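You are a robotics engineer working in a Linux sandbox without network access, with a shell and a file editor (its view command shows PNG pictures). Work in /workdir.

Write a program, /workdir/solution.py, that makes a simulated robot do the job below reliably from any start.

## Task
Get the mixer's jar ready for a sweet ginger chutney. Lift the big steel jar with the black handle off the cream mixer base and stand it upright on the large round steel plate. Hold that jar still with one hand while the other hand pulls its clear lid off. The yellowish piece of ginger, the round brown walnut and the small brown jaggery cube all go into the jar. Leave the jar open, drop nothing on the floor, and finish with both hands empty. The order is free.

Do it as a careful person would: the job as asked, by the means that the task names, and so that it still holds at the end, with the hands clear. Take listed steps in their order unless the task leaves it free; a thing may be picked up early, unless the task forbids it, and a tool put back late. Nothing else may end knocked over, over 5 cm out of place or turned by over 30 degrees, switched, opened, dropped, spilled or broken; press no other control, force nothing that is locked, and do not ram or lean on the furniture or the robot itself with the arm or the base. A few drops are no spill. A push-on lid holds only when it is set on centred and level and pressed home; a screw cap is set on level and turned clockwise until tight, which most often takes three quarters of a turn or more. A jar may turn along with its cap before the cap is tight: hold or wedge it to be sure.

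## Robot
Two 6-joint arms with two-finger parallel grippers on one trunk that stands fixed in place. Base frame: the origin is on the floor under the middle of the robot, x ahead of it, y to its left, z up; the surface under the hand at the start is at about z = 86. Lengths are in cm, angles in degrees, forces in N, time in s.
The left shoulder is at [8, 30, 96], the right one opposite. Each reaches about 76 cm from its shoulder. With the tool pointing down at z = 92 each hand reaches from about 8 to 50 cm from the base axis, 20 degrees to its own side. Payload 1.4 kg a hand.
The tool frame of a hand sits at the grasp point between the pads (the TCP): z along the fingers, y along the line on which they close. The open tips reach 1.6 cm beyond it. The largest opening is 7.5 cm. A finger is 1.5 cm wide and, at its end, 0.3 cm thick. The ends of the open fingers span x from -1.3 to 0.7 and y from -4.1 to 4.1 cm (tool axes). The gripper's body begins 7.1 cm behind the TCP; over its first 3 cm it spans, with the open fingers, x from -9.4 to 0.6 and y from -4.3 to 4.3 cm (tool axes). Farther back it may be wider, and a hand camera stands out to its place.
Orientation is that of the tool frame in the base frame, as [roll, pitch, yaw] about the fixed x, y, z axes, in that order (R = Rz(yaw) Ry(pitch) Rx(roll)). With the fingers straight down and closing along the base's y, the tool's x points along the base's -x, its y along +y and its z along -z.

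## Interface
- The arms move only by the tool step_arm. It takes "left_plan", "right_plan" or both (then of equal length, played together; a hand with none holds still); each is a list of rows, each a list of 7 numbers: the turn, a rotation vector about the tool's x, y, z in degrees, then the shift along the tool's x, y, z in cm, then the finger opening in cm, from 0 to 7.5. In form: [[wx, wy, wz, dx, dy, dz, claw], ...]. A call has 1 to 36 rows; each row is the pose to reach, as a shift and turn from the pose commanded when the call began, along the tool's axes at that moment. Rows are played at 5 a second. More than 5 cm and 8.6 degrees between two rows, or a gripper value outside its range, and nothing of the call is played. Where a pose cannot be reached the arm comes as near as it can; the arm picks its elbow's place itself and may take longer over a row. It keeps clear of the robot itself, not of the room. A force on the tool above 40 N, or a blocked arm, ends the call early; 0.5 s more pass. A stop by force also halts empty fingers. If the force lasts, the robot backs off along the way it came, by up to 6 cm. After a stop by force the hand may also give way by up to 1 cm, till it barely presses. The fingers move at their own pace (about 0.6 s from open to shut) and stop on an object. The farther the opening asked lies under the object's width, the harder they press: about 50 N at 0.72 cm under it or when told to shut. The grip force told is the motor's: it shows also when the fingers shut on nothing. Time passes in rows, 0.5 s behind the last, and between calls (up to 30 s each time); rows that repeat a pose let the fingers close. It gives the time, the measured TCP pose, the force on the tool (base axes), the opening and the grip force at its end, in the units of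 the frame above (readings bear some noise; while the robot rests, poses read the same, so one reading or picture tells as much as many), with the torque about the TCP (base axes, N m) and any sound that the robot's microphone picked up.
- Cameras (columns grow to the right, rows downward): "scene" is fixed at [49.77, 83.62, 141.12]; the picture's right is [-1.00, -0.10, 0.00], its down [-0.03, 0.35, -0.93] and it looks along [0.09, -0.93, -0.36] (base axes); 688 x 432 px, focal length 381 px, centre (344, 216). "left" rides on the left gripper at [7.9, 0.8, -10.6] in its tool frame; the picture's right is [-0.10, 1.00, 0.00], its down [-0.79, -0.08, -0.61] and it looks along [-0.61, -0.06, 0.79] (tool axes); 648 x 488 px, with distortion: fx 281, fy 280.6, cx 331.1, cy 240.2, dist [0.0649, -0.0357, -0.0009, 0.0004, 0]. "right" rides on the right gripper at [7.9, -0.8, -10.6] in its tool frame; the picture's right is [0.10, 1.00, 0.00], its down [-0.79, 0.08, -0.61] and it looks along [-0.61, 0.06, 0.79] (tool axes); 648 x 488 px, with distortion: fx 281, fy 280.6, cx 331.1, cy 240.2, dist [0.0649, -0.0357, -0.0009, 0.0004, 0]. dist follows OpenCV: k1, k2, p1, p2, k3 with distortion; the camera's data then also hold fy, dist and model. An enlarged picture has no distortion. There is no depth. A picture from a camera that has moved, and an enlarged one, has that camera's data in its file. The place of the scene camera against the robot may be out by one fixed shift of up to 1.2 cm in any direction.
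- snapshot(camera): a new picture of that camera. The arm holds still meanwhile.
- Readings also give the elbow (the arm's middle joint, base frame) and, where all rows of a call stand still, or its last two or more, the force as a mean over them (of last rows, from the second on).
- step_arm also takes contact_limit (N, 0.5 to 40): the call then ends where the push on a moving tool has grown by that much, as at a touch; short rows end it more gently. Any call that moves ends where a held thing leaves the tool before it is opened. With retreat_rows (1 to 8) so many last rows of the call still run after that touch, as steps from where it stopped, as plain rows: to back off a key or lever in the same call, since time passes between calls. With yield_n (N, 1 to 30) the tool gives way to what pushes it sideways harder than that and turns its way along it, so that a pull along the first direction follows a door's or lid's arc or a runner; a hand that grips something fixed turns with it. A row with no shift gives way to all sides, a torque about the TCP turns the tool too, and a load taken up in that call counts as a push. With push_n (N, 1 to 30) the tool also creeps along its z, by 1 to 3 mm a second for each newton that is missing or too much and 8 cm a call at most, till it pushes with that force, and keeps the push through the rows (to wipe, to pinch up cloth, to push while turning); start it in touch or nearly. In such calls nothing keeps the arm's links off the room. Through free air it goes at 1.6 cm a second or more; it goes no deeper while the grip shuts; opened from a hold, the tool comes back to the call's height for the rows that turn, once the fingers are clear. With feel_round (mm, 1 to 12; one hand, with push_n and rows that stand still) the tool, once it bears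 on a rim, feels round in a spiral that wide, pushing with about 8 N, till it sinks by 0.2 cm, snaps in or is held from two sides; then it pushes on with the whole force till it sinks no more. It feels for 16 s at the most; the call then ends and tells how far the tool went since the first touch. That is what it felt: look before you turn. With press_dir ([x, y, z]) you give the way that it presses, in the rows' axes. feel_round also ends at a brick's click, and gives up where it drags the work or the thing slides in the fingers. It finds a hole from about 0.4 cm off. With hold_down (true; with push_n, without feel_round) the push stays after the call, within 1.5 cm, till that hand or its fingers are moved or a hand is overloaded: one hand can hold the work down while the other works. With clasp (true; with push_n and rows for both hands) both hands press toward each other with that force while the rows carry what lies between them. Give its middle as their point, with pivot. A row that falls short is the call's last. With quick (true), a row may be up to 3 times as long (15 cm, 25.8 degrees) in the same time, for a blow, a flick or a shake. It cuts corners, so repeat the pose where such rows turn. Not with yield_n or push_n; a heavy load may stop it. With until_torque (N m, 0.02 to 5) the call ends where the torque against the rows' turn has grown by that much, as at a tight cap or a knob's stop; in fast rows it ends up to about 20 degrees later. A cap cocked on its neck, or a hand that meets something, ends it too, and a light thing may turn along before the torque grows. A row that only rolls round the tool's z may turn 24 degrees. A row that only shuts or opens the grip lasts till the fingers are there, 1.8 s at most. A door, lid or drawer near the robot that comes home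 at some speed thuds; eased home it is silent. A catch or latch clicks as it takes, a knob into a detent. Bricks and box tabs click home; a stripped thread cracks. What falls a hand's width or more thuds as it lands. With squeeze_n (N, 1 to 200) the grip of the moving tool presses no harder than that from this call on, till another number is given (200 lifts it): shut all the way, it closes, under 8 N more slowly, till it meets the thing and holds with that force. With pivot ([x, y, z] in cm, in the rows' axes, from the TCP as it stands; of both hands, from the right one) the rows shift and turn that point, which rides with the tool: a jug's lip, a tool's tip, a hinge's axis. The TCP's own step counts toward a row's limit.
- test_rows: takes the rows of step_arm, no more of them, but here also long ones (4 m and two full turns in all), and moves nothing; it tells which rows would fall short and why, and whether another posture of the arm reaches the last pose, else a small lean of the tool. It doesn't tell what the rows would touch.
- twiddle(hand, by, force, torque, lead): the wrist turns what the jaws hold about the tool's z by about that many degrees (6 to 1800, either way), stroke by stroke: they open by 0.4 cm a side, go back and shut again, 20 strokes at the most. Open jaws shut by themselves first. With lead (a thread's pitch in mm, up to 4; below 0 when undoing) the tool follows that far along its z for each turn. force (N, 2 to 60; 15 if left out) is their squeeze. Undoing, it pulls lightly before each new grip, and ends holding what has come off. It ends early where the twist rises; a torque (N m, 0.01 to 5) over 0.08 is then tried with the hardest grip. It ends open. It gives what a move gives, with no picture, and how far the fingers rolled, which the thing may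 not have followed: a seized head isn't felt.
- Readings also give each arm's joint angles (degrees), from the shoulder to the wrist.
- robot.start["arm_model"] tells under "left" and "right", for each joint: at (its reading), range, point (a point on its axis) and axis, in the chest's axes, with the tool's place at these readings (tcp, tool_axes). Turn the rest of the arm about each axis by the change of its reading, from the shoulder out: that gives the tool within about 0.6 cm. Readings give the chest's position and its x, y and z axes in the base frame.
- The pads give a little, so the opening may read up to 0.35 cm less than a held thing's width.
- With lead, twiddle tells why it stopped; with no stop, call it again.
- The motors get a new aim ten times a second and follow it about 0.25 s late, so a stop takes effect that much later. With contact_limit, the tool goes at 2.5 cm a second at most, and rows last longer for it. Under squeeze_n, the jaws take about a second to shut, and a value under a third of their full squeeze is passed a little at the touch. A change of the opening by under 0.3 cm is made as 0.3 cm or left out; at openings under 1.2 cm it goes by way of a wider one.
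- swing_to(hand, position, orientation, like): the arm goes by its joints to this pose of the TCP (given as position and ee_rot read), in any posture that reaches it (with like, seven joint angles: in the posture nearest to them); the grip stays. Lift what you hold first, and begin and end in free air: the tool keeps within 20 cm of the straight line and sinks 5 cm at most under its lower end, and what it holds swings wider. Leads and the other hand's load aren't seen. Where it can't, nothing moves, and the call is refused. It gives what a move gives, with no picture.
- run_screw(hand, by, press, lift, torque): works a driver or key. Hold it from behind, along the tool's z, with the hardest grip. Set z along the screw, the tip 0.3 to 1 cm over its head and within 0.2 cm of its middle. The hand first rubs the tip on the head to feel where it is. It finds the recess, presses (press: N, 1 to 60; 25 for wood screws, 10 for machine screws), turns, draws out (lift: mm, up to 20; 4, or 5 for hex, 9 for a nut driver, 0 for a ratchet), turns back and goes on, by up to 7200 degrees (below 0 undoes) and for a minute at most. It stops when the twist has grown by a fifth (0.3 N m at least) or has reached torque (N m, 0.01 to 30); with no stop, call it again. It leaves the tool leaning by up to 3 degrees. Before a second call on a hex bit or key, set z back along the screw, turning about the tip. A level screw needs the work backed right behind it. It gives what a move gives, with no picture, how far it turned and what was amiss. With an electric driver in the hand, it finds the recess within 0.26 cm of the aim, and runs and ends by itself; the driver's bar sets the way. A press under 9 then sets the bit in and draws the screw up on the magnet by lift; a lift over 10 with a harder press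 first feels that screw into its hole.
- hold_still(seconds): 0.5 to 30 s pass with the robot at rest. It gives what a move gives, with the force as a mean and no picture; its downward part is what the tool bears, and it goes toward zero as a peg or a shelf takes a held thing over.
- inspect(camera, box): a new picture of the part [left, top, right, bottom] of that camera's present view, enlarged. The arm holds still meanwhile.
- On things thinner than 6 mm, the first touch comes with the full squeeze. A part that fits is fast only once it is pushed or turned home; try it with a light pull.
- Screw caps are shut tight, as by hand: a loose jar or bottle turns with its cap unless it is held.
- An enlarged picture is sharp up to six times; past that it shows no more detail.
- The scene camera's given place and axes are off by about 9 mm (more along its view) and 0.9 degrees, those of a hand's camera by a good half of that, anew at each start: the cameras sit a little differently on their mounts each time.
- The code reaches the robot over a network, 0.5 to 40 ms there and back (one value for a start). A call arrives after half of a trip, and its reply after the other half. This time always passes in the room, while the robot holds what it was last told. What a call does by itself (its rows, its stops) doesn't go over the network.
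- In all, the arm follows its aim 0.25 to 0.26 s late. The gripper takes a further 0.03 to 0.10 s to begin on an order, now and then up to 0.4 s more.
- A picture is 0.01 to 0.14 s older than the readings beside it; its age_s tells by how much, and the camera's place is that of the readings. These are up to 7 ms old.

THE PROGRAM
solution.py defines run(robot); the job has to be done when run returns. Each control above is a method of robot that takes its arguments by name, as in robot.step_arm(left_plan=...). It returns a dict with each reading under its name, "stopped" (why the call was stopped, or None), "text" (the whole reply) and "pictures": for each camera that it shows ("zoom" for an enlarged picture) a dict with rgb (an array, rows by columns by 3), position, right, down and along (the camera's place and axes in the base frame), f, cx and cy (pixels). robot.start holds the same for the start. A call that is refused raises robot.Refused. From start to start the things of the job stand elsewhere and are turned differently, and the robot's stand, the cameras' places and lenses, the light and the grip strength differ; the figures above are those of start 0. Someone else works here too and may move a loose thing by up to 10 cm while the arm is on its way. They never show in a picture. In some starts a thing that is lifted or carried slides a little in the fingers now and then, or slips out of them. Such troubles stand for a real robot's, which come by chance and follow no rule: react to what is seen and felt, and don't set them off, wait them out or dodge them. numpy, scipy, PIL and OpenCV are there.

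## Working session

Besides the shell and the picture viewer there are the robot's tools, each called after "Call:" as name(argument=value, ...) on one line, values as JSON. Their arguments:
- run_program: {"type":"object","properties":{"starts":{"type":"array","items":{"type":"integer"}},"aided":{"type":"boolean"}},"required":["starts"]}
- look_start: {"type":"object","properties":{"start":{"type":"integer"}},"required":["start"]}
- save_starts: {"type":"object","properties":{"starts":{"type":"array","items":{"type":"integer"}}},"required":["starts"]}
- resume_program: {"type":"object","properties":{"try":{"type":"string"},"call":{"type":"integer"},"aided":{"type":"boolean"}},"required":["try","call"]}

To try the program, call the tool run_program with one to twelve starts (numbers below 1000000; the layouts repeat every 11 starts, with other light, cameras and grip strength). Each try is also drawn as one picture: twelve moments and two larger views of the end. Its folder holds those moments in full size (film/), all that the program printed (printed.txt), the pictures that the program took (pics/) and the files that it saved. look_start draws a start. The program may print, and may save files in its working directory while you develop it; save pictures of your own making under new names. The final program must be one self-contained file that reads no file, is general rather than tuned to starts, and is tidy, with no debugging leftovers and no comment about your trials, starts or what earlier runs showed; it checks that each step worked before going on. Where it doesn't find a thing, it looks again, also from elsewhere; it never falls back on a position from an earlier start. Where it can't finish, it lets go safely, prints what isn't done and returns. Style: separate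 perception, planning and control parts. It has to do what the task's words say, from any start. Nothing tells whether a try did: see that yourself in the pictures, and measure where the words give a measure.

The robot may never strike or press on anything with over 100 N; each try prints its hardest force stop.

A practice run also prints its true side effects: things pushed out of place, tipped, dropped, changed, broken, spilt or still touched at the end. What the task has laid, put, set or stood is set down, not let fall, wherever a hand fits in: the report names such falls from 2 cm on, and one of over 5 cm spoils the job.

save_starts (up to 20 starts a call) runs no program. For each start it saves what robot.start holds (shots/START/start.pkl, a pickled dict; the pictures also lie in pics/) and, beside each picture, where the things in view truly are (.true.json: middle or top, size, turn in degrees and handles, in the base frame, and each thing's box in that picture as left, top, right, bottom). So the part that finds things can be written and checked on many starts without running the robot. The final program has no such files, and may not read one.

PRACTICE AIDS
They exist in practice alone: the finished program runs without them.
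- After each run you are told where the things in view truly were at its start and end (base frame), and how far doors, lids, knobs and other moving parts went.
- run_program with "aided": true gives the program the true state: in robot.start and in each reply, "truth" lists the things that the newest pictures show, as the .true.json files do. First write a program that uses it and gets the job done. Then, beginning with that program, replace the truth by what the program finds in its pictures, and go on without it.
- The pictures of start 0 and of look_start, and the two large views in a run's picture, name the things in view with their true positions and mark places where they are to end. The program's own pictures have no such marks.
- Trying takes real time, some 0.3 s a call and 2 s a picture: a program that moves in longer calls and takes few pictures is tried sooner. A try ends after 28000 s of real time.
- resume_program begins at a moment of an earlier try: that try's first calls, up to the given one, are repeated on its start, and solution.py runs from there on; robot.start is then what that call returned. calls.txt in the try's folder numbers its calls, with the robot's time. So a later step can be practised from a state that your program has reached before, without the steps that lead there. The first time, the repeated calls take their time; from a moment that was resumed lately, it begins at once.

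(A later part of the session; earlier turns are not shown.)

```bash
cd /workdir; wc -l src/*.py; cat dev/build.sh; grep -n "drop_picture\|drop_old_pictures\|mask_gripper" src/*.py
```

```text
    38 src/a_head.py
   145 src/b_kinematics.py
   105 src/c_view.py
   218 src/d_calib.py
   222 src/e_outline.py
   257 src/f_counter.py
   243 src/g_space.py
   307 src/h_plan.py
   203 src/i_control.py
   577 src/j_job.py
  2315 total
#!/bin/sh
cd /workdir; python - "$@" <<'P'
import glob,sys
s='\n\n\n'.join(open(f).read().strip('\n') for f in sorted(glob.glob('src/*.py')))+'\n'
if 'final' not in sys.argv: s+=open('dev/wrap.py').read()
open('solution.py','w').write(s); compile(s,'solution.py','exec')
P
src/c_view.py:39:    def mask_gripper(self, tcp, tool):
src/c_view.py:48:    def drop_picture(self):
src/d_calib.py:123:        view.mask_gripper(*self.place(view))
src/d_calib.py:217:            view.mask_gripper(*self.place(view, play))
src/j_job.py:53:    def drop_old_pictures(self):
src/j_job.py:56:            view.drop_picture()
src/j_job.py:566:            self.scout.drop_old_pictures()
```

```bash
cd /workdir; cat src/a_head.py src/b_kinematics.py src/c_view.py
```

```text
"""Stand the mixer's jar on the plate, pull its lid off and put the ingredients in.

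Lengths are in cm, angles in degrees and forces in N, all in the base frame.
Parts: measures, kinematics, perception, planning, control and the job itself.
"""
import collections
import contextlib
import functools
import itertools
from dataclasses import dataclass, field, replace

import cv2
import numpy as np
from scipy import sparse
from scipy.sparse.csgraph import dijkstra
from scipy.spatial import cKDTree
from scipy.spatial.transform import Rotation

# ======================================================================================
# Measures
# ======================================================================================

HANDS = ("left", "right")
OTHER = {"left": "right", "right": "left"}
OUTWARD = {"left": 1, "right": -1}
UP = np.array([0.0, 0.0, 1.0])
WIDE_OPEN = 7.5
COUNTER_Z = 86.0
SAME_PLACE = 1.8  # a thing seen this near to where it was counts as not moved

# The things of the job. Heights on the jar count from its foot.
MIXER_SEAT_Z = COUNTER_Z + 15.0
PLATE_FLOOR_Z = COUNTER_Z + 0.4
PLATE_RADIUS, PLATE_HEIGHT = 12.4, 1.6
JAR_RADIUS, JAR_HEIGHT, JAR_FOOT_RADIUS = 6.5, 15.0, 4.95
HANDLE_REACH, HANDLE_RADIUS, HANDLE_LOW, HANDLE_HIGH = 10.6, 0.75, 5.0, 13.7
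LID_RADIUS, LID_HEIGHT, KNOB_RADIUS = 6.85, 3.9, 1.65


# ======================================================================================
# Kinematics
# ======================================================================================

READING_OFFSET = 0.8 * UP  # over the counter, the arms stand this much higher than they read
ARM_BASE = {hand: np.array([6.0, 30.0 * OUTWARD[hand], 96.0]) + READING_OFFSET for hand in HANDS}
LINKS = np.array([[2, 0, 0], [0, 0, 26.4], [24.5, 0, 6], [7.4, 0, 0], [0, 0, 0]], float)
WRIST_TO_TCP = np.array([4.4, 0.0, 16.62])
STRAIGHT_ELBOW = 13.8  # the elbow is kept clear of this angle, as it may snap through there
JOINT_LOW = np.array([-145, -88, STRAIGHT_ELBOW + 7, -88, -88, -118.0])
JOINT_HIGH = np.array([145, 118, 175, 88, 88, 118.0])
STIFFNESS = np.radians([8000, 8000, 8000, 1000, 1000, 1000])  # N cm per degree
LEVEL_TOOL = np.array([[0, 0, 1.0], [0, 1, 0], [-1, 0, 0]])


def unit(v):
    return v / np.maximum(np.linalg.norm(v, axis=-1, keepdims=True), 1e-9)


def toward(heading):
    """Level unit vector for a compass heading."""
    a = np.radians(heading)
    return np.stack([np.cos(a), np.sin(a), np.zeros_like(a)], -1)


def bearing(v):
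    return np.degrees(np.arctan2(v[..., 1], v[..., 0]))


def level_length(v):
    return np.hypot(v[..., 0], v[..., 1])


def wrap(angle, period=360):
    return (angle + period / 2) % period - period / 2


def at_height(point, z):
    point = np.array(point, float)
    point[..., 2] = z
    return point


def combinations(*values):
    return [column.ravel().astype(float) for column in np.meshgrid(*values, indexing="ij")]


def nearer_hand(point):
    return min(HANDS, key=lambda hand: level_length(point - ARM_BASE[hand]))


def arm_distance(points):
    """Level distance to the nearer arm's base."""
    return np.min([level_length(points - base) for base in ARM_BASE.values()], axis=0)


def turn(axis, angle):
    """Rotation matrices about the coordinate axis 0, 1 or 2."""
    a = np.radians(angle)
    i, j = (axis + 1) % 3, (axis + 2) % 3
    m = np.zeros(np.shape(a) + (3, 3))
    m[..., axis, axis] = 1
    m[..., i, i] = m[..., j, j] = np.cos(a)
    m[..., j, i], m[..., i, j] = np.sin(a), -np.sin(a)
    return m


def rotate(matrices, vectors):
    return np.einsum("...ij,...j->...i", matrices, vectors)


def tool_axes(heading, pitch, roll=0):
    """Tool pointing along a heading, pitched below the level, camera underneath."""
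    return turn(2, heading) @ turn(1, pitch) @ LEVEL_TOOL @ turn(2, roll)


def pitch_of(tool):
    return -np.degrees(np.arcsin(tool[2, 2]))


def chain(hand, q):
    """Joint origins, joint axes, TCP and tool axes for joint angles q (..., 6)."""
    q = np.asarray(q, float)
    point = np.broadcast_to(ARM_BASE[hand], q.shape[:-1] + (3,))
    frame, origins, axes = np.eye(3), [], []
    for j, (axis, zero) in enumerate(((2, 0), (1, 0), (1, -90), (1, 0), (2, 0))):
        frame = frame @ turn(axis, q[..., j] + zero)
        origins.append(point)
        axes.append(frame[..., axis])
        point = point + frame @ LINKS[j]
    frame = frame @ LEVEL_TOOL @ turn(2, q[..., 5])
    return (np.stack(origins + [point], -2), np.stack(axes + [frame[..., 2]], -2),
            point + frame @ WRIST_TO_TCP, frame)


def forward(hand, q):
    return chain(hand, q)[2:]


def inverse(hand, position, axes, margin=0.0):
    """Joint angles for tool poses: NaN where out of reach or within margin of a joint's end.

    With no margin, the angles that come nearest.
    """
    wrist = position - axes @ WRIST_TO_TCP - ARM_BASE[hand]
    yaw = bearing(wrist)
    local = turn(2, -yaw) @ axes
    swing = np.degrees(np.arcsin(np.clip(local[..., 1, 2], -1, 1)))
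    dip = np.arctan2(-local[..., 2, 2], local[..., 0, 2])
    out = level_length(wrist) - LINKS[0, 0] - LINKS[3, 0] * np.cos(dip)
    rise = wrist[..., 2] + LINKS[3, 0] * np.sin(dip)
    upper, fore = np.linalg.norm(LINKS[1:3], axis=1)
    cosine = (out ** 2 + rise ** 2 - upper ** 2 - fore ** 2) / (2 * upper * fore)
    bend = np.arccos(np.clip(cosine, -1, 1))
    shoulder = np.degrees(np.arctan2(out, rise)
                          - np.arctan2(fore * np.sin(bend), upper + fore * np.cos(bend)))
    elbow = np.degrees(bend + np.arctan2(LINKS[2, 2], LINKS[2, 0]))
    dip = np.degrees(dip)
    rest = np.swapaxes(turn(1, dip) @ turn(2, swing) @ LEVEL_TOOL, -1, -2) @ local
    q = np.stack([yaw, shoulder, elbow, dip - shoulder - elbow + 90, swing,
                  bearing(rest[..., 0])], -1)
    if margin is None:
        return q
    inside = ((q >= JOINT_LOW + margin) & (q <= JOINT_HIGH - margin)).all(-1)
    return np.where((inside & (abs(cosine) <= 1))[..., None], q, np.nan)


def lever_arms(hand, q, point):
    """Travel of a point that rides with the tool, per radian of each joint (..., 6, 3)."""
    origins, axes = chain(hand, q)[:2]
    return np.cross(axes, point[..., None, :] - origins)


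def own_torque(hand, q):
    """Rough torque of the arm's own weight on each joint, in N m."""
    origins, axes, tcp, _ = chain(hand, q)
    ends = np.concatenate([origins[..., 1:, :], tcp[..., None, :]], -2)
    torque = np.zeros(np.shape(q))
    for link, weight, share in ((1, 14, 0.5), (2, 10, 0.5), (3, 8, 0.7), (5, 9, 0.35)):
        middle = origins[..., link, :] * (1 - share) + ends[..., link, :] * share
        lever = np.cross(axes, middle[..., None, :] - origins)[..., 2]
        torque[..., :link + 1] -= weight * lever[..., :link + 1] / 100
    return torque


# ======================================================================================
# Perception: pictures
# ======================================================================================

EDGE_DIRECTIONS, EDGE_SPREADS = 12, (1.2, 1.9, 3.0, 5.0)
FINGERTIPS = np.array([[0.5, 3.9, 1.55], [0.5, -3.9, 1.55]])


def finger_corners(gap, side):
    """Corners of one wedge-shaped finger, in the tool frame."""
    corners = np.array([(0.7, 0, 1.6), (0.7, 0.3, 1.6), (-1.3, 0, 1.6), (0.6, 2.8, -5),
                        (0.6, 2.8, -7.5), (0.6, 0, -7.5), (-9.4, 0, -5.5), (-9.4, 0, -8)])
    return (corners + [0, gap / 2, 0]) * [1, side, 1]


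class View:
    """An undistorted picture from a hand camera, with the camera's pose."""

    def __init__(self, picture, hand, joints, gap):
        self.hand, self.joints, self.gap = hand, joints, gap
        self.focal = np.array([picture["f"], picture.get("fy", picture["f"])])
        self.centre = np.array([picture["cx"], picture["cy"]])
        self.position = np.array(picture["position"], float) + READING_OFFSET
        self.axes = Rotation.from_matrix(
            np.transpose([picture["right"], picture["down"], picture["along"]])).as_matrix()
        tcp, tool = forward(hand, joints)
        self.mount = ((self.position - tcp) @ tool, tool.T @ self.axes)

        self.rgb = np.ascontiguousarray(picture["rgb"])
        self.clear = np.full(self.rgb.shape[:2], 255, np.uint8)
        if picture.get("dist") is not None:
            lens = np.array([[self.focal[0], 0, self.centre[0]],
                             [0, self.focal[1], self.centre[1]], [0, 0, 1]])
            self.rgb, self.clear = (cv2.undistort(image, lens, np.array(picture["dist"], float))
                                    for image in (self.rgb, self.clear))
        self._frame = self.clear

    def mask_gripper(self, tcp, tool):
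        """Note which pixels the hand's own gripper leaves clear."""
        clear = self._frame.copy()
        body = np.array(list(itertools.product((0.6, -9.4), (-4.6, 4.6), (-5.4, -12))))
        for part in (finger_corners(self.gap, 1), finger_corners(self.gap, -1), body):
            corners = np.clip(self.project(tcp + part @ tool.T), -3e4, 3e4).astype(np.int32)
            cv2.fillConvexPoly(clear, cv2.convexHull(corners), 0)
        self.clear = cv2.erode(clear, np.ones((3, 3)), borderValue=0) > 250

    def drop_picture(self):
        self.rgb = self.clear = self._frame = None

    def project(self, points):
        local = (points - self.position) @ self.axes
        return self.centre + self.focal * local[..., :2] / np.maximum(local[..., 2:], 1e-2)

    def local_rays(self, pixels):
        slope = (np.asarray(pixels, float) - self.centre) / self.focal
        return unit(np.concatenate([slope, np.ones_like(slope[..., :1])], -1))

    def rays(self, pixels):
        return self.local_rays(pixels) @ self.axes.T

    def on_plane(self, pixels, z):
        rays = self.rays(pixels)
        return self.position + rays * (z - self.position[2]) / np.minimum(rays[..., 2:], -1e-3)

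    def index(self, pixels):
        """Row and column for each pixel, kept inside the picture."""
        rows, columns = self.clear.shape
        return (np.clip(np.rint(pixels[..., 1]), 0, rows - 1).astype(int),
                np.clip(np.rint(pixels[..., 0]), 0, columns - 1).astype(int))

    def shows(self, points):
        return self.clear[self.index(self.project(points))]

    def features(self):
        """Distinctive spots: rays (camera frame), descriptors, and how unlike all others each is."""
        grey = cv2.createCLAHE(2, (4, 4)).apply(cv2.cvtColor(self.rgb, cv2.COLOR_RGB2GRAY))
        mask = cv2.erode(self.clear.astype(np.uint8), np.ones((15, 15)))
        spots, looks = cv2.SIFT_create(1500, contrastThreshold=0.015).detectAndCompute(grey, mask)
        if len(spots) < 20:
            return None
        rays = self.local_rays([spot.pt for spot in spots])
        looks = np.sqrt(looks / looks.sum(1, keepdims=True))
        return rays, looks.astype(np.float16), 1 - (looks @ looks.T * (rays @ rays.T < 0.9999)).max(1)

    @functools.lru_cache(maxsize=40)
    def edges(self, spread):
        """Edge strength (0 to 255) for each direction of the edge's normal, blurred by spread."""
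        image = cv2.GaussianBlur(np.log(self.rgb.astype(np.float32) + 25), (0, 0), 1.0)
        gx, gy = (cv2.Sobel(image, cv2.CV_32F, k, 1 - k) / 8 for k in (1, 0))
        xx, yy, xy = (cv2.transform(product, np.full((1, 3), 1 / 3)) for product in (gx * gx, gy * gy, gx * gy))
        angle, power = 0.5 * np.arctan2(2 * xy, xx - yy), xx + yy
        rows, columns = np.indices(power.shape, np.float32)
        crest = self.clear.copy()
        for way in (1, -1):
            crest &= power >= cv2.remap(power, columns + way * np.cos(angle),
                                        rows + way * np.sin(angle), cv2.INTER_LINEAR)
        strength, angle = power[crest] / (power[crest] + 0.022 ** 2), angle[crest]
        layers = []
        for normal in np.arange(EDGE_DIRECTIONS) * np.pi / EDGE_DIRECTIONS:
            layer = np.zeros_like(power)
            layer[crest] = strength * np.cos(angle - normal) ** 20
            blurred = cv2.GaussianBlur(layer, (0, 0), spread)
            layers.append(cv2.convertScaleAbs(blurred, alpha=255 * 2.5 * spread))
        return np.stack(layers, -1)
```

```bash
cd /workdir; cat src/d_calib.py src/e_outline.py
```

```text
# ======================================================================================
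# Perception: where the hands truly are
# ======================================================================================


def epipolar_error(baseline, rays_a, rays_b):
    """Angle (radians) by which two rays from the ends of a baseline miss each other."""
    normal_a, normal_b = np.cross(unit(baseline), rays_a), np.cross(unit(baseline), rays_b)
    return (normal_a * rays_b).sum(-1) / np.sqrt((normal_a ** 2 + normal_b ** 2).sum(-1) + 1e-4)


def common_spots(view_a, features_a, view_b, features_b):
    """Rays, in each camera's frame, to the spots that both views show."""
    if features_a is None or features_b is None:
        return None
    likeness = features_a[1].astype(np.float32) @ features_b[1].astype(np.float32).T
    first = np.arange(len(likeness))
    second = likeness.argmax(1)
    best = likeness[first, second]
    mutual = likeness.argmax(0)[second] == first
    likeness[first, second] = 0
    unique = 1 - best < 0.7 * np.minimum(features_a[2], features_b[2][second])
    keep = mutual & unique & (1 - best < 0.7 * (1 - likeness.max(1)))
    a, b = features_a[0][first[keep]], features_b[0][second[keep]]
    baseline, rays_a, rays_b = view_b.position - view_a.position, a @ view_a.axes.T, b @ view_b.axes.T
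    converging = (rays_a - rays_b) @ unit(baseline) > -0.03
    keep = (converging & (abs(epipolar_error(baseline, rays_a, rays_b)) < 0.12)
            & (np.linalg.norm(a - b, axis=1) > 0.01))
    if keep.sum() < 12:
        return None
    a, b = a[keep], b[keep]
    _, inliers = cv2.findEssentialMat(a[:, :2] / a[:, 2:], b[:, :2] / b[:, 2:], np.eye(3),
                                      cv2.RANSAC, 0.999, 0.004)
    if inliers is None or np.count_nonzero(inliers) < 12:
        return None
    keep = np.flatnonzero(inliers)
    keep = keep[::len(keep) // 70 + 1]
    return a[keep], b[keep]


def fingertip_rays(views):
    """Rays (camera frame) to the open fingertips: they stay dark while the scenery changes."""
    view = views[0]
    grey = np.sort([other.rgb.mean(2) for other in views], axis=0)[len(views) // 3:].mean(0)
    grey = cv2.GaussianBlur(grey, (0, 0), 0.7)
    rays = []
    for tip in FINGERTIPS:
        root = tip * [1, 1.15, 1] - [0.3, 0, 4]
        local = (np.array([tip, root]) - view.mount[0]) @ view.mount[1]
        (u, v), (root_u, root_v) = np.rint(view.centre + view.focal * local[:, :2] / local[:, 2:]).astype(int)
        finger, scenery = grey[root_v, root_u], np.median(grey[v - 25:v + 5, u - 25:u + 25])
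        _, labels = cv2.connectedComponents((grey < (finger + scenery) / 2).astype(np.uint8))
        rows, columns = np.nonzero(labels[v - 25:v + 25, u - 30:u + 30] == labels[root_v, root_u])
        if scenery < finger + 20 or not len(rows) or rows[0] == 0 or (rows < rows[0] + 3).sum() > 25:
            return None
        rays.append(view.local_rays([u - 30 + columns[rows < rows[0] + 2].mean(), v - 25 + rows[0]]))
    return np.array(rays)


@dataclass(eq=False)
class Landmark:
    """A point of known height, and where some views show it in their cameras' frames."""
    height: float
    sized: bool  # whether a view also tells how far away it is
    sightings: list = field(default_factory=list)

    def add(self, view, point):
        self.sightings.append((view, (point - view.position) @ view.axes))

    def fit(self):
        """The point's likeliest place, each sighting's miss and the weights of those misses."""
        sights = np.array([view.axes @ point for view, point in self.sightings])
        points = sights + [view.position for view, _ in self.sightings]
        distance = np.linalg.norm(sights, axis=1)[:, None, None]
        along = sights[:, :, None] * sights[:, None] / distance ** 2
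        weights = trusted = ((np.eye(3) - along) / ((0.05 if self.sized else 0.12) + 0.002 * distance)
                             + self.sized * along / (0.15 + 0.0002 * distance ** 2))
        for _ in range(5):
            level = np.linalg.lstsq(trusted[..., :2].reshape(-1, 2),
                                    rotate(trusted, points - self.height * UP).ravel(), rcond=None)[0]
            misses = np.r_[level, self.height] - points
            sizes = np.linalg.norm(rotate(weights, misses), axis=1)[:, None, None]
            trusted = weights / np.hypot(1, sizes / (3 + np.median(sizes)))
        return np.r_[level, self.height], misses, trusted


class Calibration:
    """Learns from overlapping pictures how far each arm lies off its motor readings.

    Per arm it estimates six joint offsets, the give of six joints under load and the
    camera's seat on its mount; per picture, the play that is left in the joints.
    """

    ARM_PRIOR = np.r_[np.zeros(7), 0.025, 0.025, 0.5, 0.5, 0.5, np.zeros(6)]
    ARM_SPREAD = np.array([0.9, 0.9, 0.9, 2.5, 2.5, 2.5, 1e-3, 0.04, 0.06, 0.4, 0.4, 0.4,
                           0.35, 0.35, 0.35, 0.35, 0.35, 0.35])
    PLAY_SPREAD = np.array([0.05, 0.05, 0.05, 0.15, 0.15, 0.15])
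    RAY_NOISE = 0.002

    def __init__(self):
        self.arms = np.tile(self.ARM_PRIOR, (2, 1))
        self.play = np.zeros((0, 6))
        self.views, self.features, self.matches = [], [], []
        self.fingertips = {}  # hand: (camera mount, rays to the tips)
        self.landmarks = []

    def joint_error(self, hand, joints, load=0.0):
        """True joint angles less their readings; load is the outer torque in N m."""
        arm = self.arms[HANDS.index(hand)]
        return arm[:6] + arm[6:12] * (own_torque(hand, joints) + load)

    def place(self, view, play=0.0):
        """Give the view the pose that its camera truly had."""
        arm = self.arms[HANDS.index(view.hand)]
        error = self.joint_error(view.hand, view.joints)
        tcp, tool = forward(view.hand, view.joints + error + play)
        view.position = tcp + tool @ (view.mount[0] + arm[12:15])
        view.axes = tool @ Rotation.from_rotvec(arm[15:], degrees=True).as_matrix() @ view.mount[1]
        return tcp, tool

    def add(self, view):
        view.mask_gripper(*self.place(view))
        likeness = np.array([view.axes[:, 2] @ other.axes[:, 2] for other in self.views])
        distance = np.array([np.linalg.norm(view.position - other.position) for other in self.views])
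        repeated = ((distance < 5) & (likeness > 0.97)).any()
        features = None if repeated else view.features()
        partners = [i for i in np.argsort(distance / 150 - likeness)
                    if self.features[i] and distance[i] > 3 and likeness[i] > 0.2]
        for i in partners[:15]:
            rays = common_spots(self.views[i], self.features[i], view, features)
            if rays is not None:
                count = len(rays[0])
                self.matches.append((np.full(count, i), np.full(count, len(self.views)), *rays))
        self.views.append(view)
        self.features.append(features)
        self.play = np.vstack([self.play, np.zeros(6)])

    def _pose_slopes(self):
        """Shift (cm) and turn (radians) of every camera per unit of every parameter."""
        count = len(self.views)
        slopes = np.zeros((count, 6, 36 + 6 * count))
        for i, view in enumerate(self.views):
            _, axes, _, tool = chain(view.hand, view.joints)
            joints = np.radians(np.hstack([lever_arms(view.hand, view.joints, view.position), axes]).T)
            first = 18 * HANDS.index(view.hand)
            slopes[i, :, first:first + 6] = slopes[i, :, 36 + 6 * i:42 + 6 * i] = joints
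            slopes[i, :, first + 6:first + 12] = joints * own_torque(view.hand, view.joints)
            slopes[i, :3, first + 12:first + 15] = tool
            slopes[i, 3:, first + 15:first + 18] = np.radians(tool)
        return slopes.reshape(6 * count, -1)

    def _match_errors(self):
        """Epipolar errors, and their slopes with respect to the camera poses."""
        a, b, rays_a, rays_b = (np.concatenate(part) for part in zip(*self.matches))
        positions = np.array([view.position for view in self.views])
        axes = np.array([view.axes for view in self.views])
        base, rays_a, rays_b = positions[b] - positions[a], rotate(axes[a], rays_a), rotate(axes[b], rays_b)
        error = epipolar_error(base, rays_a, rays_b)
        slopes = np.zeros((len(a), 2, 6))
        for k, nudge in enumerate(np.eye(3) * 1e-5):
            slopes[:, 1, k] = epipolar_error(base + nudge, rays_a, rays_b) - error
            slopes[:, 0, k] = -slopes[:, 1, k]
            slopes[:, 0, 3 + k] = epipolar_error(base, rays_a + np.cross(nudge, rays_a), rays_b) - error
            slopes[:, 1, 3 + k] = epipolar_error(base, rays_a, rays_b + np.cross(nudge, rays_b)) - error
        cells = np.arange(len(a)).repeat(12), (6 * np.column_stack([a, b])[..., None] + np.arange(6)).ravel()
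        slopes = sparse.csr_matrix((slopes.ravel() / 1e-5, cells), (len(a), 6 * len(self.views)))
        return error / self.RAY_NOISE, slopes / self.RAY_NOISE

    def _landmark_errors(self, landmark):
        """How far the sightings miss a landmark that is free to shift level, and the slopes of that."""
        _, misses, weights = landmark.fit()
        slopes = np.zeros((len(misses), 3, len(self.views), 6))
        for k, (view, point) in enumerate(landmark.sightings):
            per_pose = np.hstack([-np.eye(3), np.cross(np.eye(3), view.axes @ point)])
            slopes[k, :, self.views.index(view)] = weights[k] @ per_pose
        loose = weights[..., :2].reshape(-1, 2)
        firm = np.eye(misses.size) - loose @ np.linalg.pinv(loose)
        return firm @ rotate(weights, misses).ravel(), firm @ slopes.reshape(misses.size, -1)

    def _fingertip_errors(self, hand):
        """How far the rays to the fingertips pass them, and the slopes for the camera's seat."""
        (eye, axes), rays = self.fingertips[hand]
        seat = self.arms[HANDS.index(hand), 12:]

        def miss(change):
            turned = Rotation.from_rotvec(change[3:], degrees=True).apply(rays @ axes.T)
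            return (unit(FINGERTIPS - eye - change[:3]) - turned).ravel() / (2 * self.RAY_NOISE)

        return miss(seat), np.transpose([miss(seat + 1e-4 * k) - miss(seat) for k in np.eye(6)]) / 1e-4

    def solve(self, tolerances=(16, 8, 4, 2, 1.5, 1, 1)):
        """Gauss-Newton steps that forgive wrong matches less and less."""
        if not self.matches:
            return
        count = len(self.views)
        trust = np.r_[self.ARM_SPREAD, self.ARM_SPREAD, np.tile(self.PLAY_SPREAD, count)] ** -2
        for tolerance in tolerances:
            poses = self._pose_slopes()
            terms = [(*self._match_errors(), poses, tolerance)]
            terms += [(*self._landmark_errors(mark), poses, 2 * tolerance)
                      for mark in self.landmarks if mark.sightings]
            terms += [(*self._fingertip_errors(hand), np.eye(6, len(trust), 18 * HANDS.index(hand) + 12),
                       2 * tolerance) for hand in self.fingertips]
            curvature = np.diag(trust)
            gradient = trust * np.r_[(self.arms - self.ARM_PRIOR).ravel(), self.play.ravel()]
            for error, slopes, to_parameters, scale in terms:
                weighted = slopes.T @ sparse.diags(1 / (1 + (error / scale) ** 2))
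                curvature += to_parameters.T @ (weighted @ slopes) @ to_parameters
                gradient += to_parameters.T @ (weighted @ error)
            step = np.linalg.solve(curvature, gradient)
            self.arms -= step[:36].reshape(2, 18)
            self.play -= step[36:].reshape(count, 6)
            for view, play in zip(self.views, self.play):
                self.place(view, play)
        for view, play in zip(self.views, self.play):
            view.mask_gripper(*self.place(view, play))


# ======================================================================================
# Perception: the jar, its lid and the plate, by their outlines
#
# An outline is a pair (points, tangents) about the thing's foot, as seen from an eye.
# ======================================================================================

COARSE, FINE = 0.55, 0.2  # how far an edge may lie off an outline


def arc(radius, height, middle, span, count):
    angles = middle + span * ((np.arange(count) + 0.5) / count - 0.5)
    return radius * toward(angles) + height * UP, toward(angles + 90)


def stroke(start, end, count):
    share = (np.arange(count)[:, None] + 0.5) / count
    return start + share * (end - start), np.tile(unit(end - start), (count, 1))


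def joined(parts):
    return tuple(np.concatenate(column) for column in zip(*parts))


def flanks(eye, lower, upper, count):
    """Both sides of a cone between two (radius, height) circles."""
    half = np.degrees(np.arccos(min(0.99, upper[0] / level_length(eye))))
    sides = toward(bearing(eye) + np.array([half, -half]))
    return joined(stroke(lower[0] * side + lower[1] * UP, upper[0] * side + upper[1] * UP, count)
                  for side in sides)


def hidden_by_jar(eye, points):
    sight = points - eye
    share = np.clip(-(sight[:, :2] @ eye[:2]) / (sight[:, :2] ** 2).sum(1), 0, 1)
    nearest = eye + share[:, None] * sight
    return (level_length(nearest) < JAR_RADIUS) & (nearest[:, 2] < JAR_HEIGHT + 1)


def plate_outline(eye):
    return joined([arc(PLATE_RADIUS, PLATE_HEIGHT, 0, 360, 64),
                   arc(10.9, 0.35, bearing(eye) + 180, 200, 16)])


def lid_outline(eye):
    front = bearing(eye)
    parts = [arc(LID_RADIUS, 0, front, 160, 14), arc(LID_RADIUS, 1, front, 160, 10),
             flanks(eye, (LID_RADIUS, 0), (LID_RADIUS, 1), 1)]
    if eye[2] > 0:
        parts += [flanks(eye, (KNOB_RADIUS, 2.8), (KNOB_RADIUS, 3.8), 2),
                  arc(1.5, LID_HEIGHT, front + 180, 80, 3)]
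    return joined(parts)


def handle_spine(eye, yaw):
    """The middle line of the handle's three bars, as far as the jar doesn't hide it."""
    out, low, high = toward(yaw), HANDLE_LOW * UP, HANDLE_HIGH * UP
    points, tangents = joined([
        stroke(HANDLE_REACH * out + low + UP, HANDLE_REACH * out + high - UP, 10),
        stroke(7 * out + high, 9.5 * out + high, 4), stroke(6.6 * out + low, 9.5 * out + low, 4)])
    seen = ~hidden_by_jar(eye, points)
    return points[seen], tangents[seen]


@dataclass
class Jar:
    foot: np.ndarray
    yaw: float = None  # the way its handle points
    lidded: bool = True
    seated: bool = True  # on the mixer base

    @property
    def floor(self):
        return MIXER_SEAT_Z if self.seated else PLATE_FLOOR_Z

    def outline(self, eye):
        front = bearing(eye)
        parts = [flanks(eye, (6.0, 4.6), (JAR_RADIUS, 14.6), 14)]
        if self.lidded:
            points, tangents = lid_outline(eye - JAR_HEIGHT * UP)
            parts.append((points + JAR_HEIGHT * UP, tangents))
        else:
            parts.append(arc(6.5, JAR_HEIGHT, front, 360 if eye[2] > JAR_HEIGHT else 140, 32))
        if self.seated:
            parts += [arc(5.6, 0, front, 130, 10), arc(5.4, 1.4, front, 130, 10)]
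        else:
            parts += [arc(JAR_FOOT_RADIUS, 0, front, 150, 14)]
        return joined(parts)


def edge_support(view, outline, near, places, blur):
    """For places close to near: summed edge strength along the outline, and its points in view.

    Edges count when they lie within about blur (cm) of the outline.
    """
    points, tangents = outline
    spread = blur * view.focal[0] / np.linalg.norm(near + points.mean(0) - view.position)
    edges = view.edges(min(EDGE_SPREADS, key=lambda option: abs(np.log(option / spread))))
    along = view.project(near + points + 0.1 * tangents) - view.project(near + points)
    normal = np.rint(np.arctan2(along[:, 0], -along[:, 1]) * EDGE_DIRECTIONS / np.pi).astype(int)
    rows, columns = view.index(view.project(places[:, None] + points))
    seen = view.clear[rows, columns]
    return (edges[rows, columns, normal % EDGE_DIRECTIONS] / 255 * seen).sum(1), seen.sum(1)


def outline_match(views, model, near, places, blur):
    """How well (0 to 1) a thing at each place fits the views; what is out of sight counts little."""
    total, weight = np.zeros(len(places)), np.full(len(places), 10.0)
    for view in views:
        if unit(near - view.position) @ view.axes[:, 2] > 0.2:
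            outline = model(view.position - near)
            strength, seen = edge_support(view, outline, near, places, blur)
            unseen = 0.5 * (len(outline[0]) - seen) / len(views)
            total += strength + 0.2 * unseen
            weight += seen + unseen
    return total / weight


def lattice(extents, steps):
    lines = [np.arange(-np.ceil(extent / step), np.ceil(extent / step) + 1) * step
             for extent, step in zip(extents, np.broadcast_to(steps, 3))]
    return np.stack(np.meshgrid(*lines), -1).reshape(-1, 3)


def refine_place(views, model, place, slack):
    """Best place nearby, with a height that may be out by slack, and its match."""
    height = place[2]
    for step, blur in ((0.4, COARSE), (0.2, FINE), (0.08, FINE)):
        places = place + lattice((4 * step, 4 * step, 2 * step), step)
        match = outline_match(views, model, place, places, blur)
        best = np.argmax(match - 0.03 * ((places[:, 2] - height) / slack) ** 2)
        place = places[best]
    return place, match[best]


def locate(views, model, around, radius, slack=0.5):
    """Place and match of a thing within radius of a point, at about that point's height."""
    nearest = min(np.linalg.norm(view.position - around) for view in views) + radius
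    cells = lattice((min(radius, 5), min(radius, 5), 0), np.clip(nearest / 60, 0.4, 1.25))
    tiles = lattice((max(radius - 5, 0), max(radius - 5, 0), 0), 11)
    tiles = around + tiles[level_length(tiles) < radius + 5]
    places = np.concatenate([tile + cells for tile in tiles])
    match = np.concatenate([outline_match(views, model, tile, tile + cells, COARSE) for tile in tiles])
    peaks = []
    for _ in range(3):
        peak = places[match.argmax()]
        match[level_length(places - peak) < 1.6] = 0
        peaks.append(refine_place(views, model, peak, slack))
    return max(peaks, key=lambda found: found[1])


def apparent_place(view, model, place):
    """Where one view alone shows a thing that is about at place; None if it doesn't show it well."""
    if view.shows(place + model(view.position - place)[0]).mean() < 0.5:
        return None
    sight = unit(place + 5 * UP - view.position)
    aside = unit(np.cross(sight, UP))
    frame = np.array([aside, np.cross(aside, sight), 2.5 * sight])
    best = place
    for step, blur in ((0.3, COARSE), (0.12, FINE), (0.04, FINE)):
        places = best + lattice(np.array([6, 6, 3]) * step, step) @ frame
        match = outline_match([view], model, best, places, blur)
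        match -= 0.03 * np.log1p((((places - place) @ np.linalg.inv(frame)) ** 2).sum(1))
        best = places[match.argmax()]
    return best if match.max() > 0.33 else None


def handle_evidence(view, foot, yaw):
    """How much speaks for a dark bar with two edges where the handle would be."""
    points, tangents = handle_spine(view.position - foot, yaw)
    aside = HANDLE_RADIUS * unit(np.cross(tangents, foot + points - view.position))
    evidence = 0.0
    for side in (aside, -aside) if len(points) else ():
        strength, seen = edge_support(view, (points + side, tangents), foot, foot[None], FINE)
        outer, inner = (view.index(view.project(foot + points + share * side)) for share in (1.6, 0.5))
        contrast = np.log((view.rgb[outer].mean(1) + 10) / (view.rgb[inner].mean(1) + 10))
        evidence += strength[0] - 0.4 * seen[0] + contrast.clip(-0.6, 0.4) @ (view.clear[outer] & view.clear[inner])
    return evidence


def handle_yaw(views, jar):
    """The likeliest yaw of the jar's handle; a hidden handle speaks neither for nor against one."""
    yaws = np.arange(-180, 180, 1.5)
    evidence = np.zeros(len(yaws)) if jar.yaw is None else 4 * np.exp(-(wrap(yaws - jar.yaw) / 25) ** 2)
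    for view in views:
        foot = apparent_place(view, jar.outline, jar.foot)
        if foot is not None:
            evidence += [handle_evidence(view, foot, yaw) for yaw in yaws]
    return float(bearing(np.exp(evidence - evidence.max()) @ toward(yaws)))


def find_jar(views, guesses, radius, least_match):
    """The jar, as that of the guesses which fits best within radius; None if none fits."""
    found = [locate(views, jar.outline, at_height(jar.foot, jar.floor), radius) for jar in guesses]
    (foot, match), jar = max(zip(found, guesses), key=lambda option: option[0][1])
    return replace(jar, foot=foot) if match > least_match else None


def find_lid(views, around, radius):
    """The lid's foot within radius of a point, by its pink tint; None if it isn't there."""
    places = around + lattice((radius, radius, 0), 0.5)
    circle = toward(np.arange(0, 360, 15.0))
    dome = np.vstack([3 * circle + 2.2 * UP, 5 * circle + 1.6 * UP, 6.2 * circle + UP])
    contrasts = []
    for view in views:
        pink = cv2.GaussianBlur(np.log(view.rgb + 3.0) @ [1, -2, 1], (0, 0), 1.5)
        pink = np.ma.masked_where(~view.clear, pink)
        inner, outer = (pink[view.index(view.project(places[:, None] + points))]
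                        for points in (dome, (LID_RADIUS + 1.5) * circle))
        over = inner - np.ma.median(outer, axis=1)[:, None]
        contrasts.append(over.clip(-0.1, 0.1).filled(0).mean(1))
    contrast = np.mean(contrasts, axis=0)
    score = outline_match(views, lid_outline, around, places, COARSE) + 5 * contrast
    place, match = max((refine_place(views, lid_outline, start, 1.0)
                        for start in (around, places[contrast.argmax()], places[score.argmax()])),
                       key=lambda found: found[1])
    return place if contrast.max() > 0.02 and match > 0.25 else None


def find_plate(views, around, radius, least_match):
    place, match = locate(views, plate_outline, at_height(around, COUNTER_Z), radius)
    return place if match > least_match else None
```

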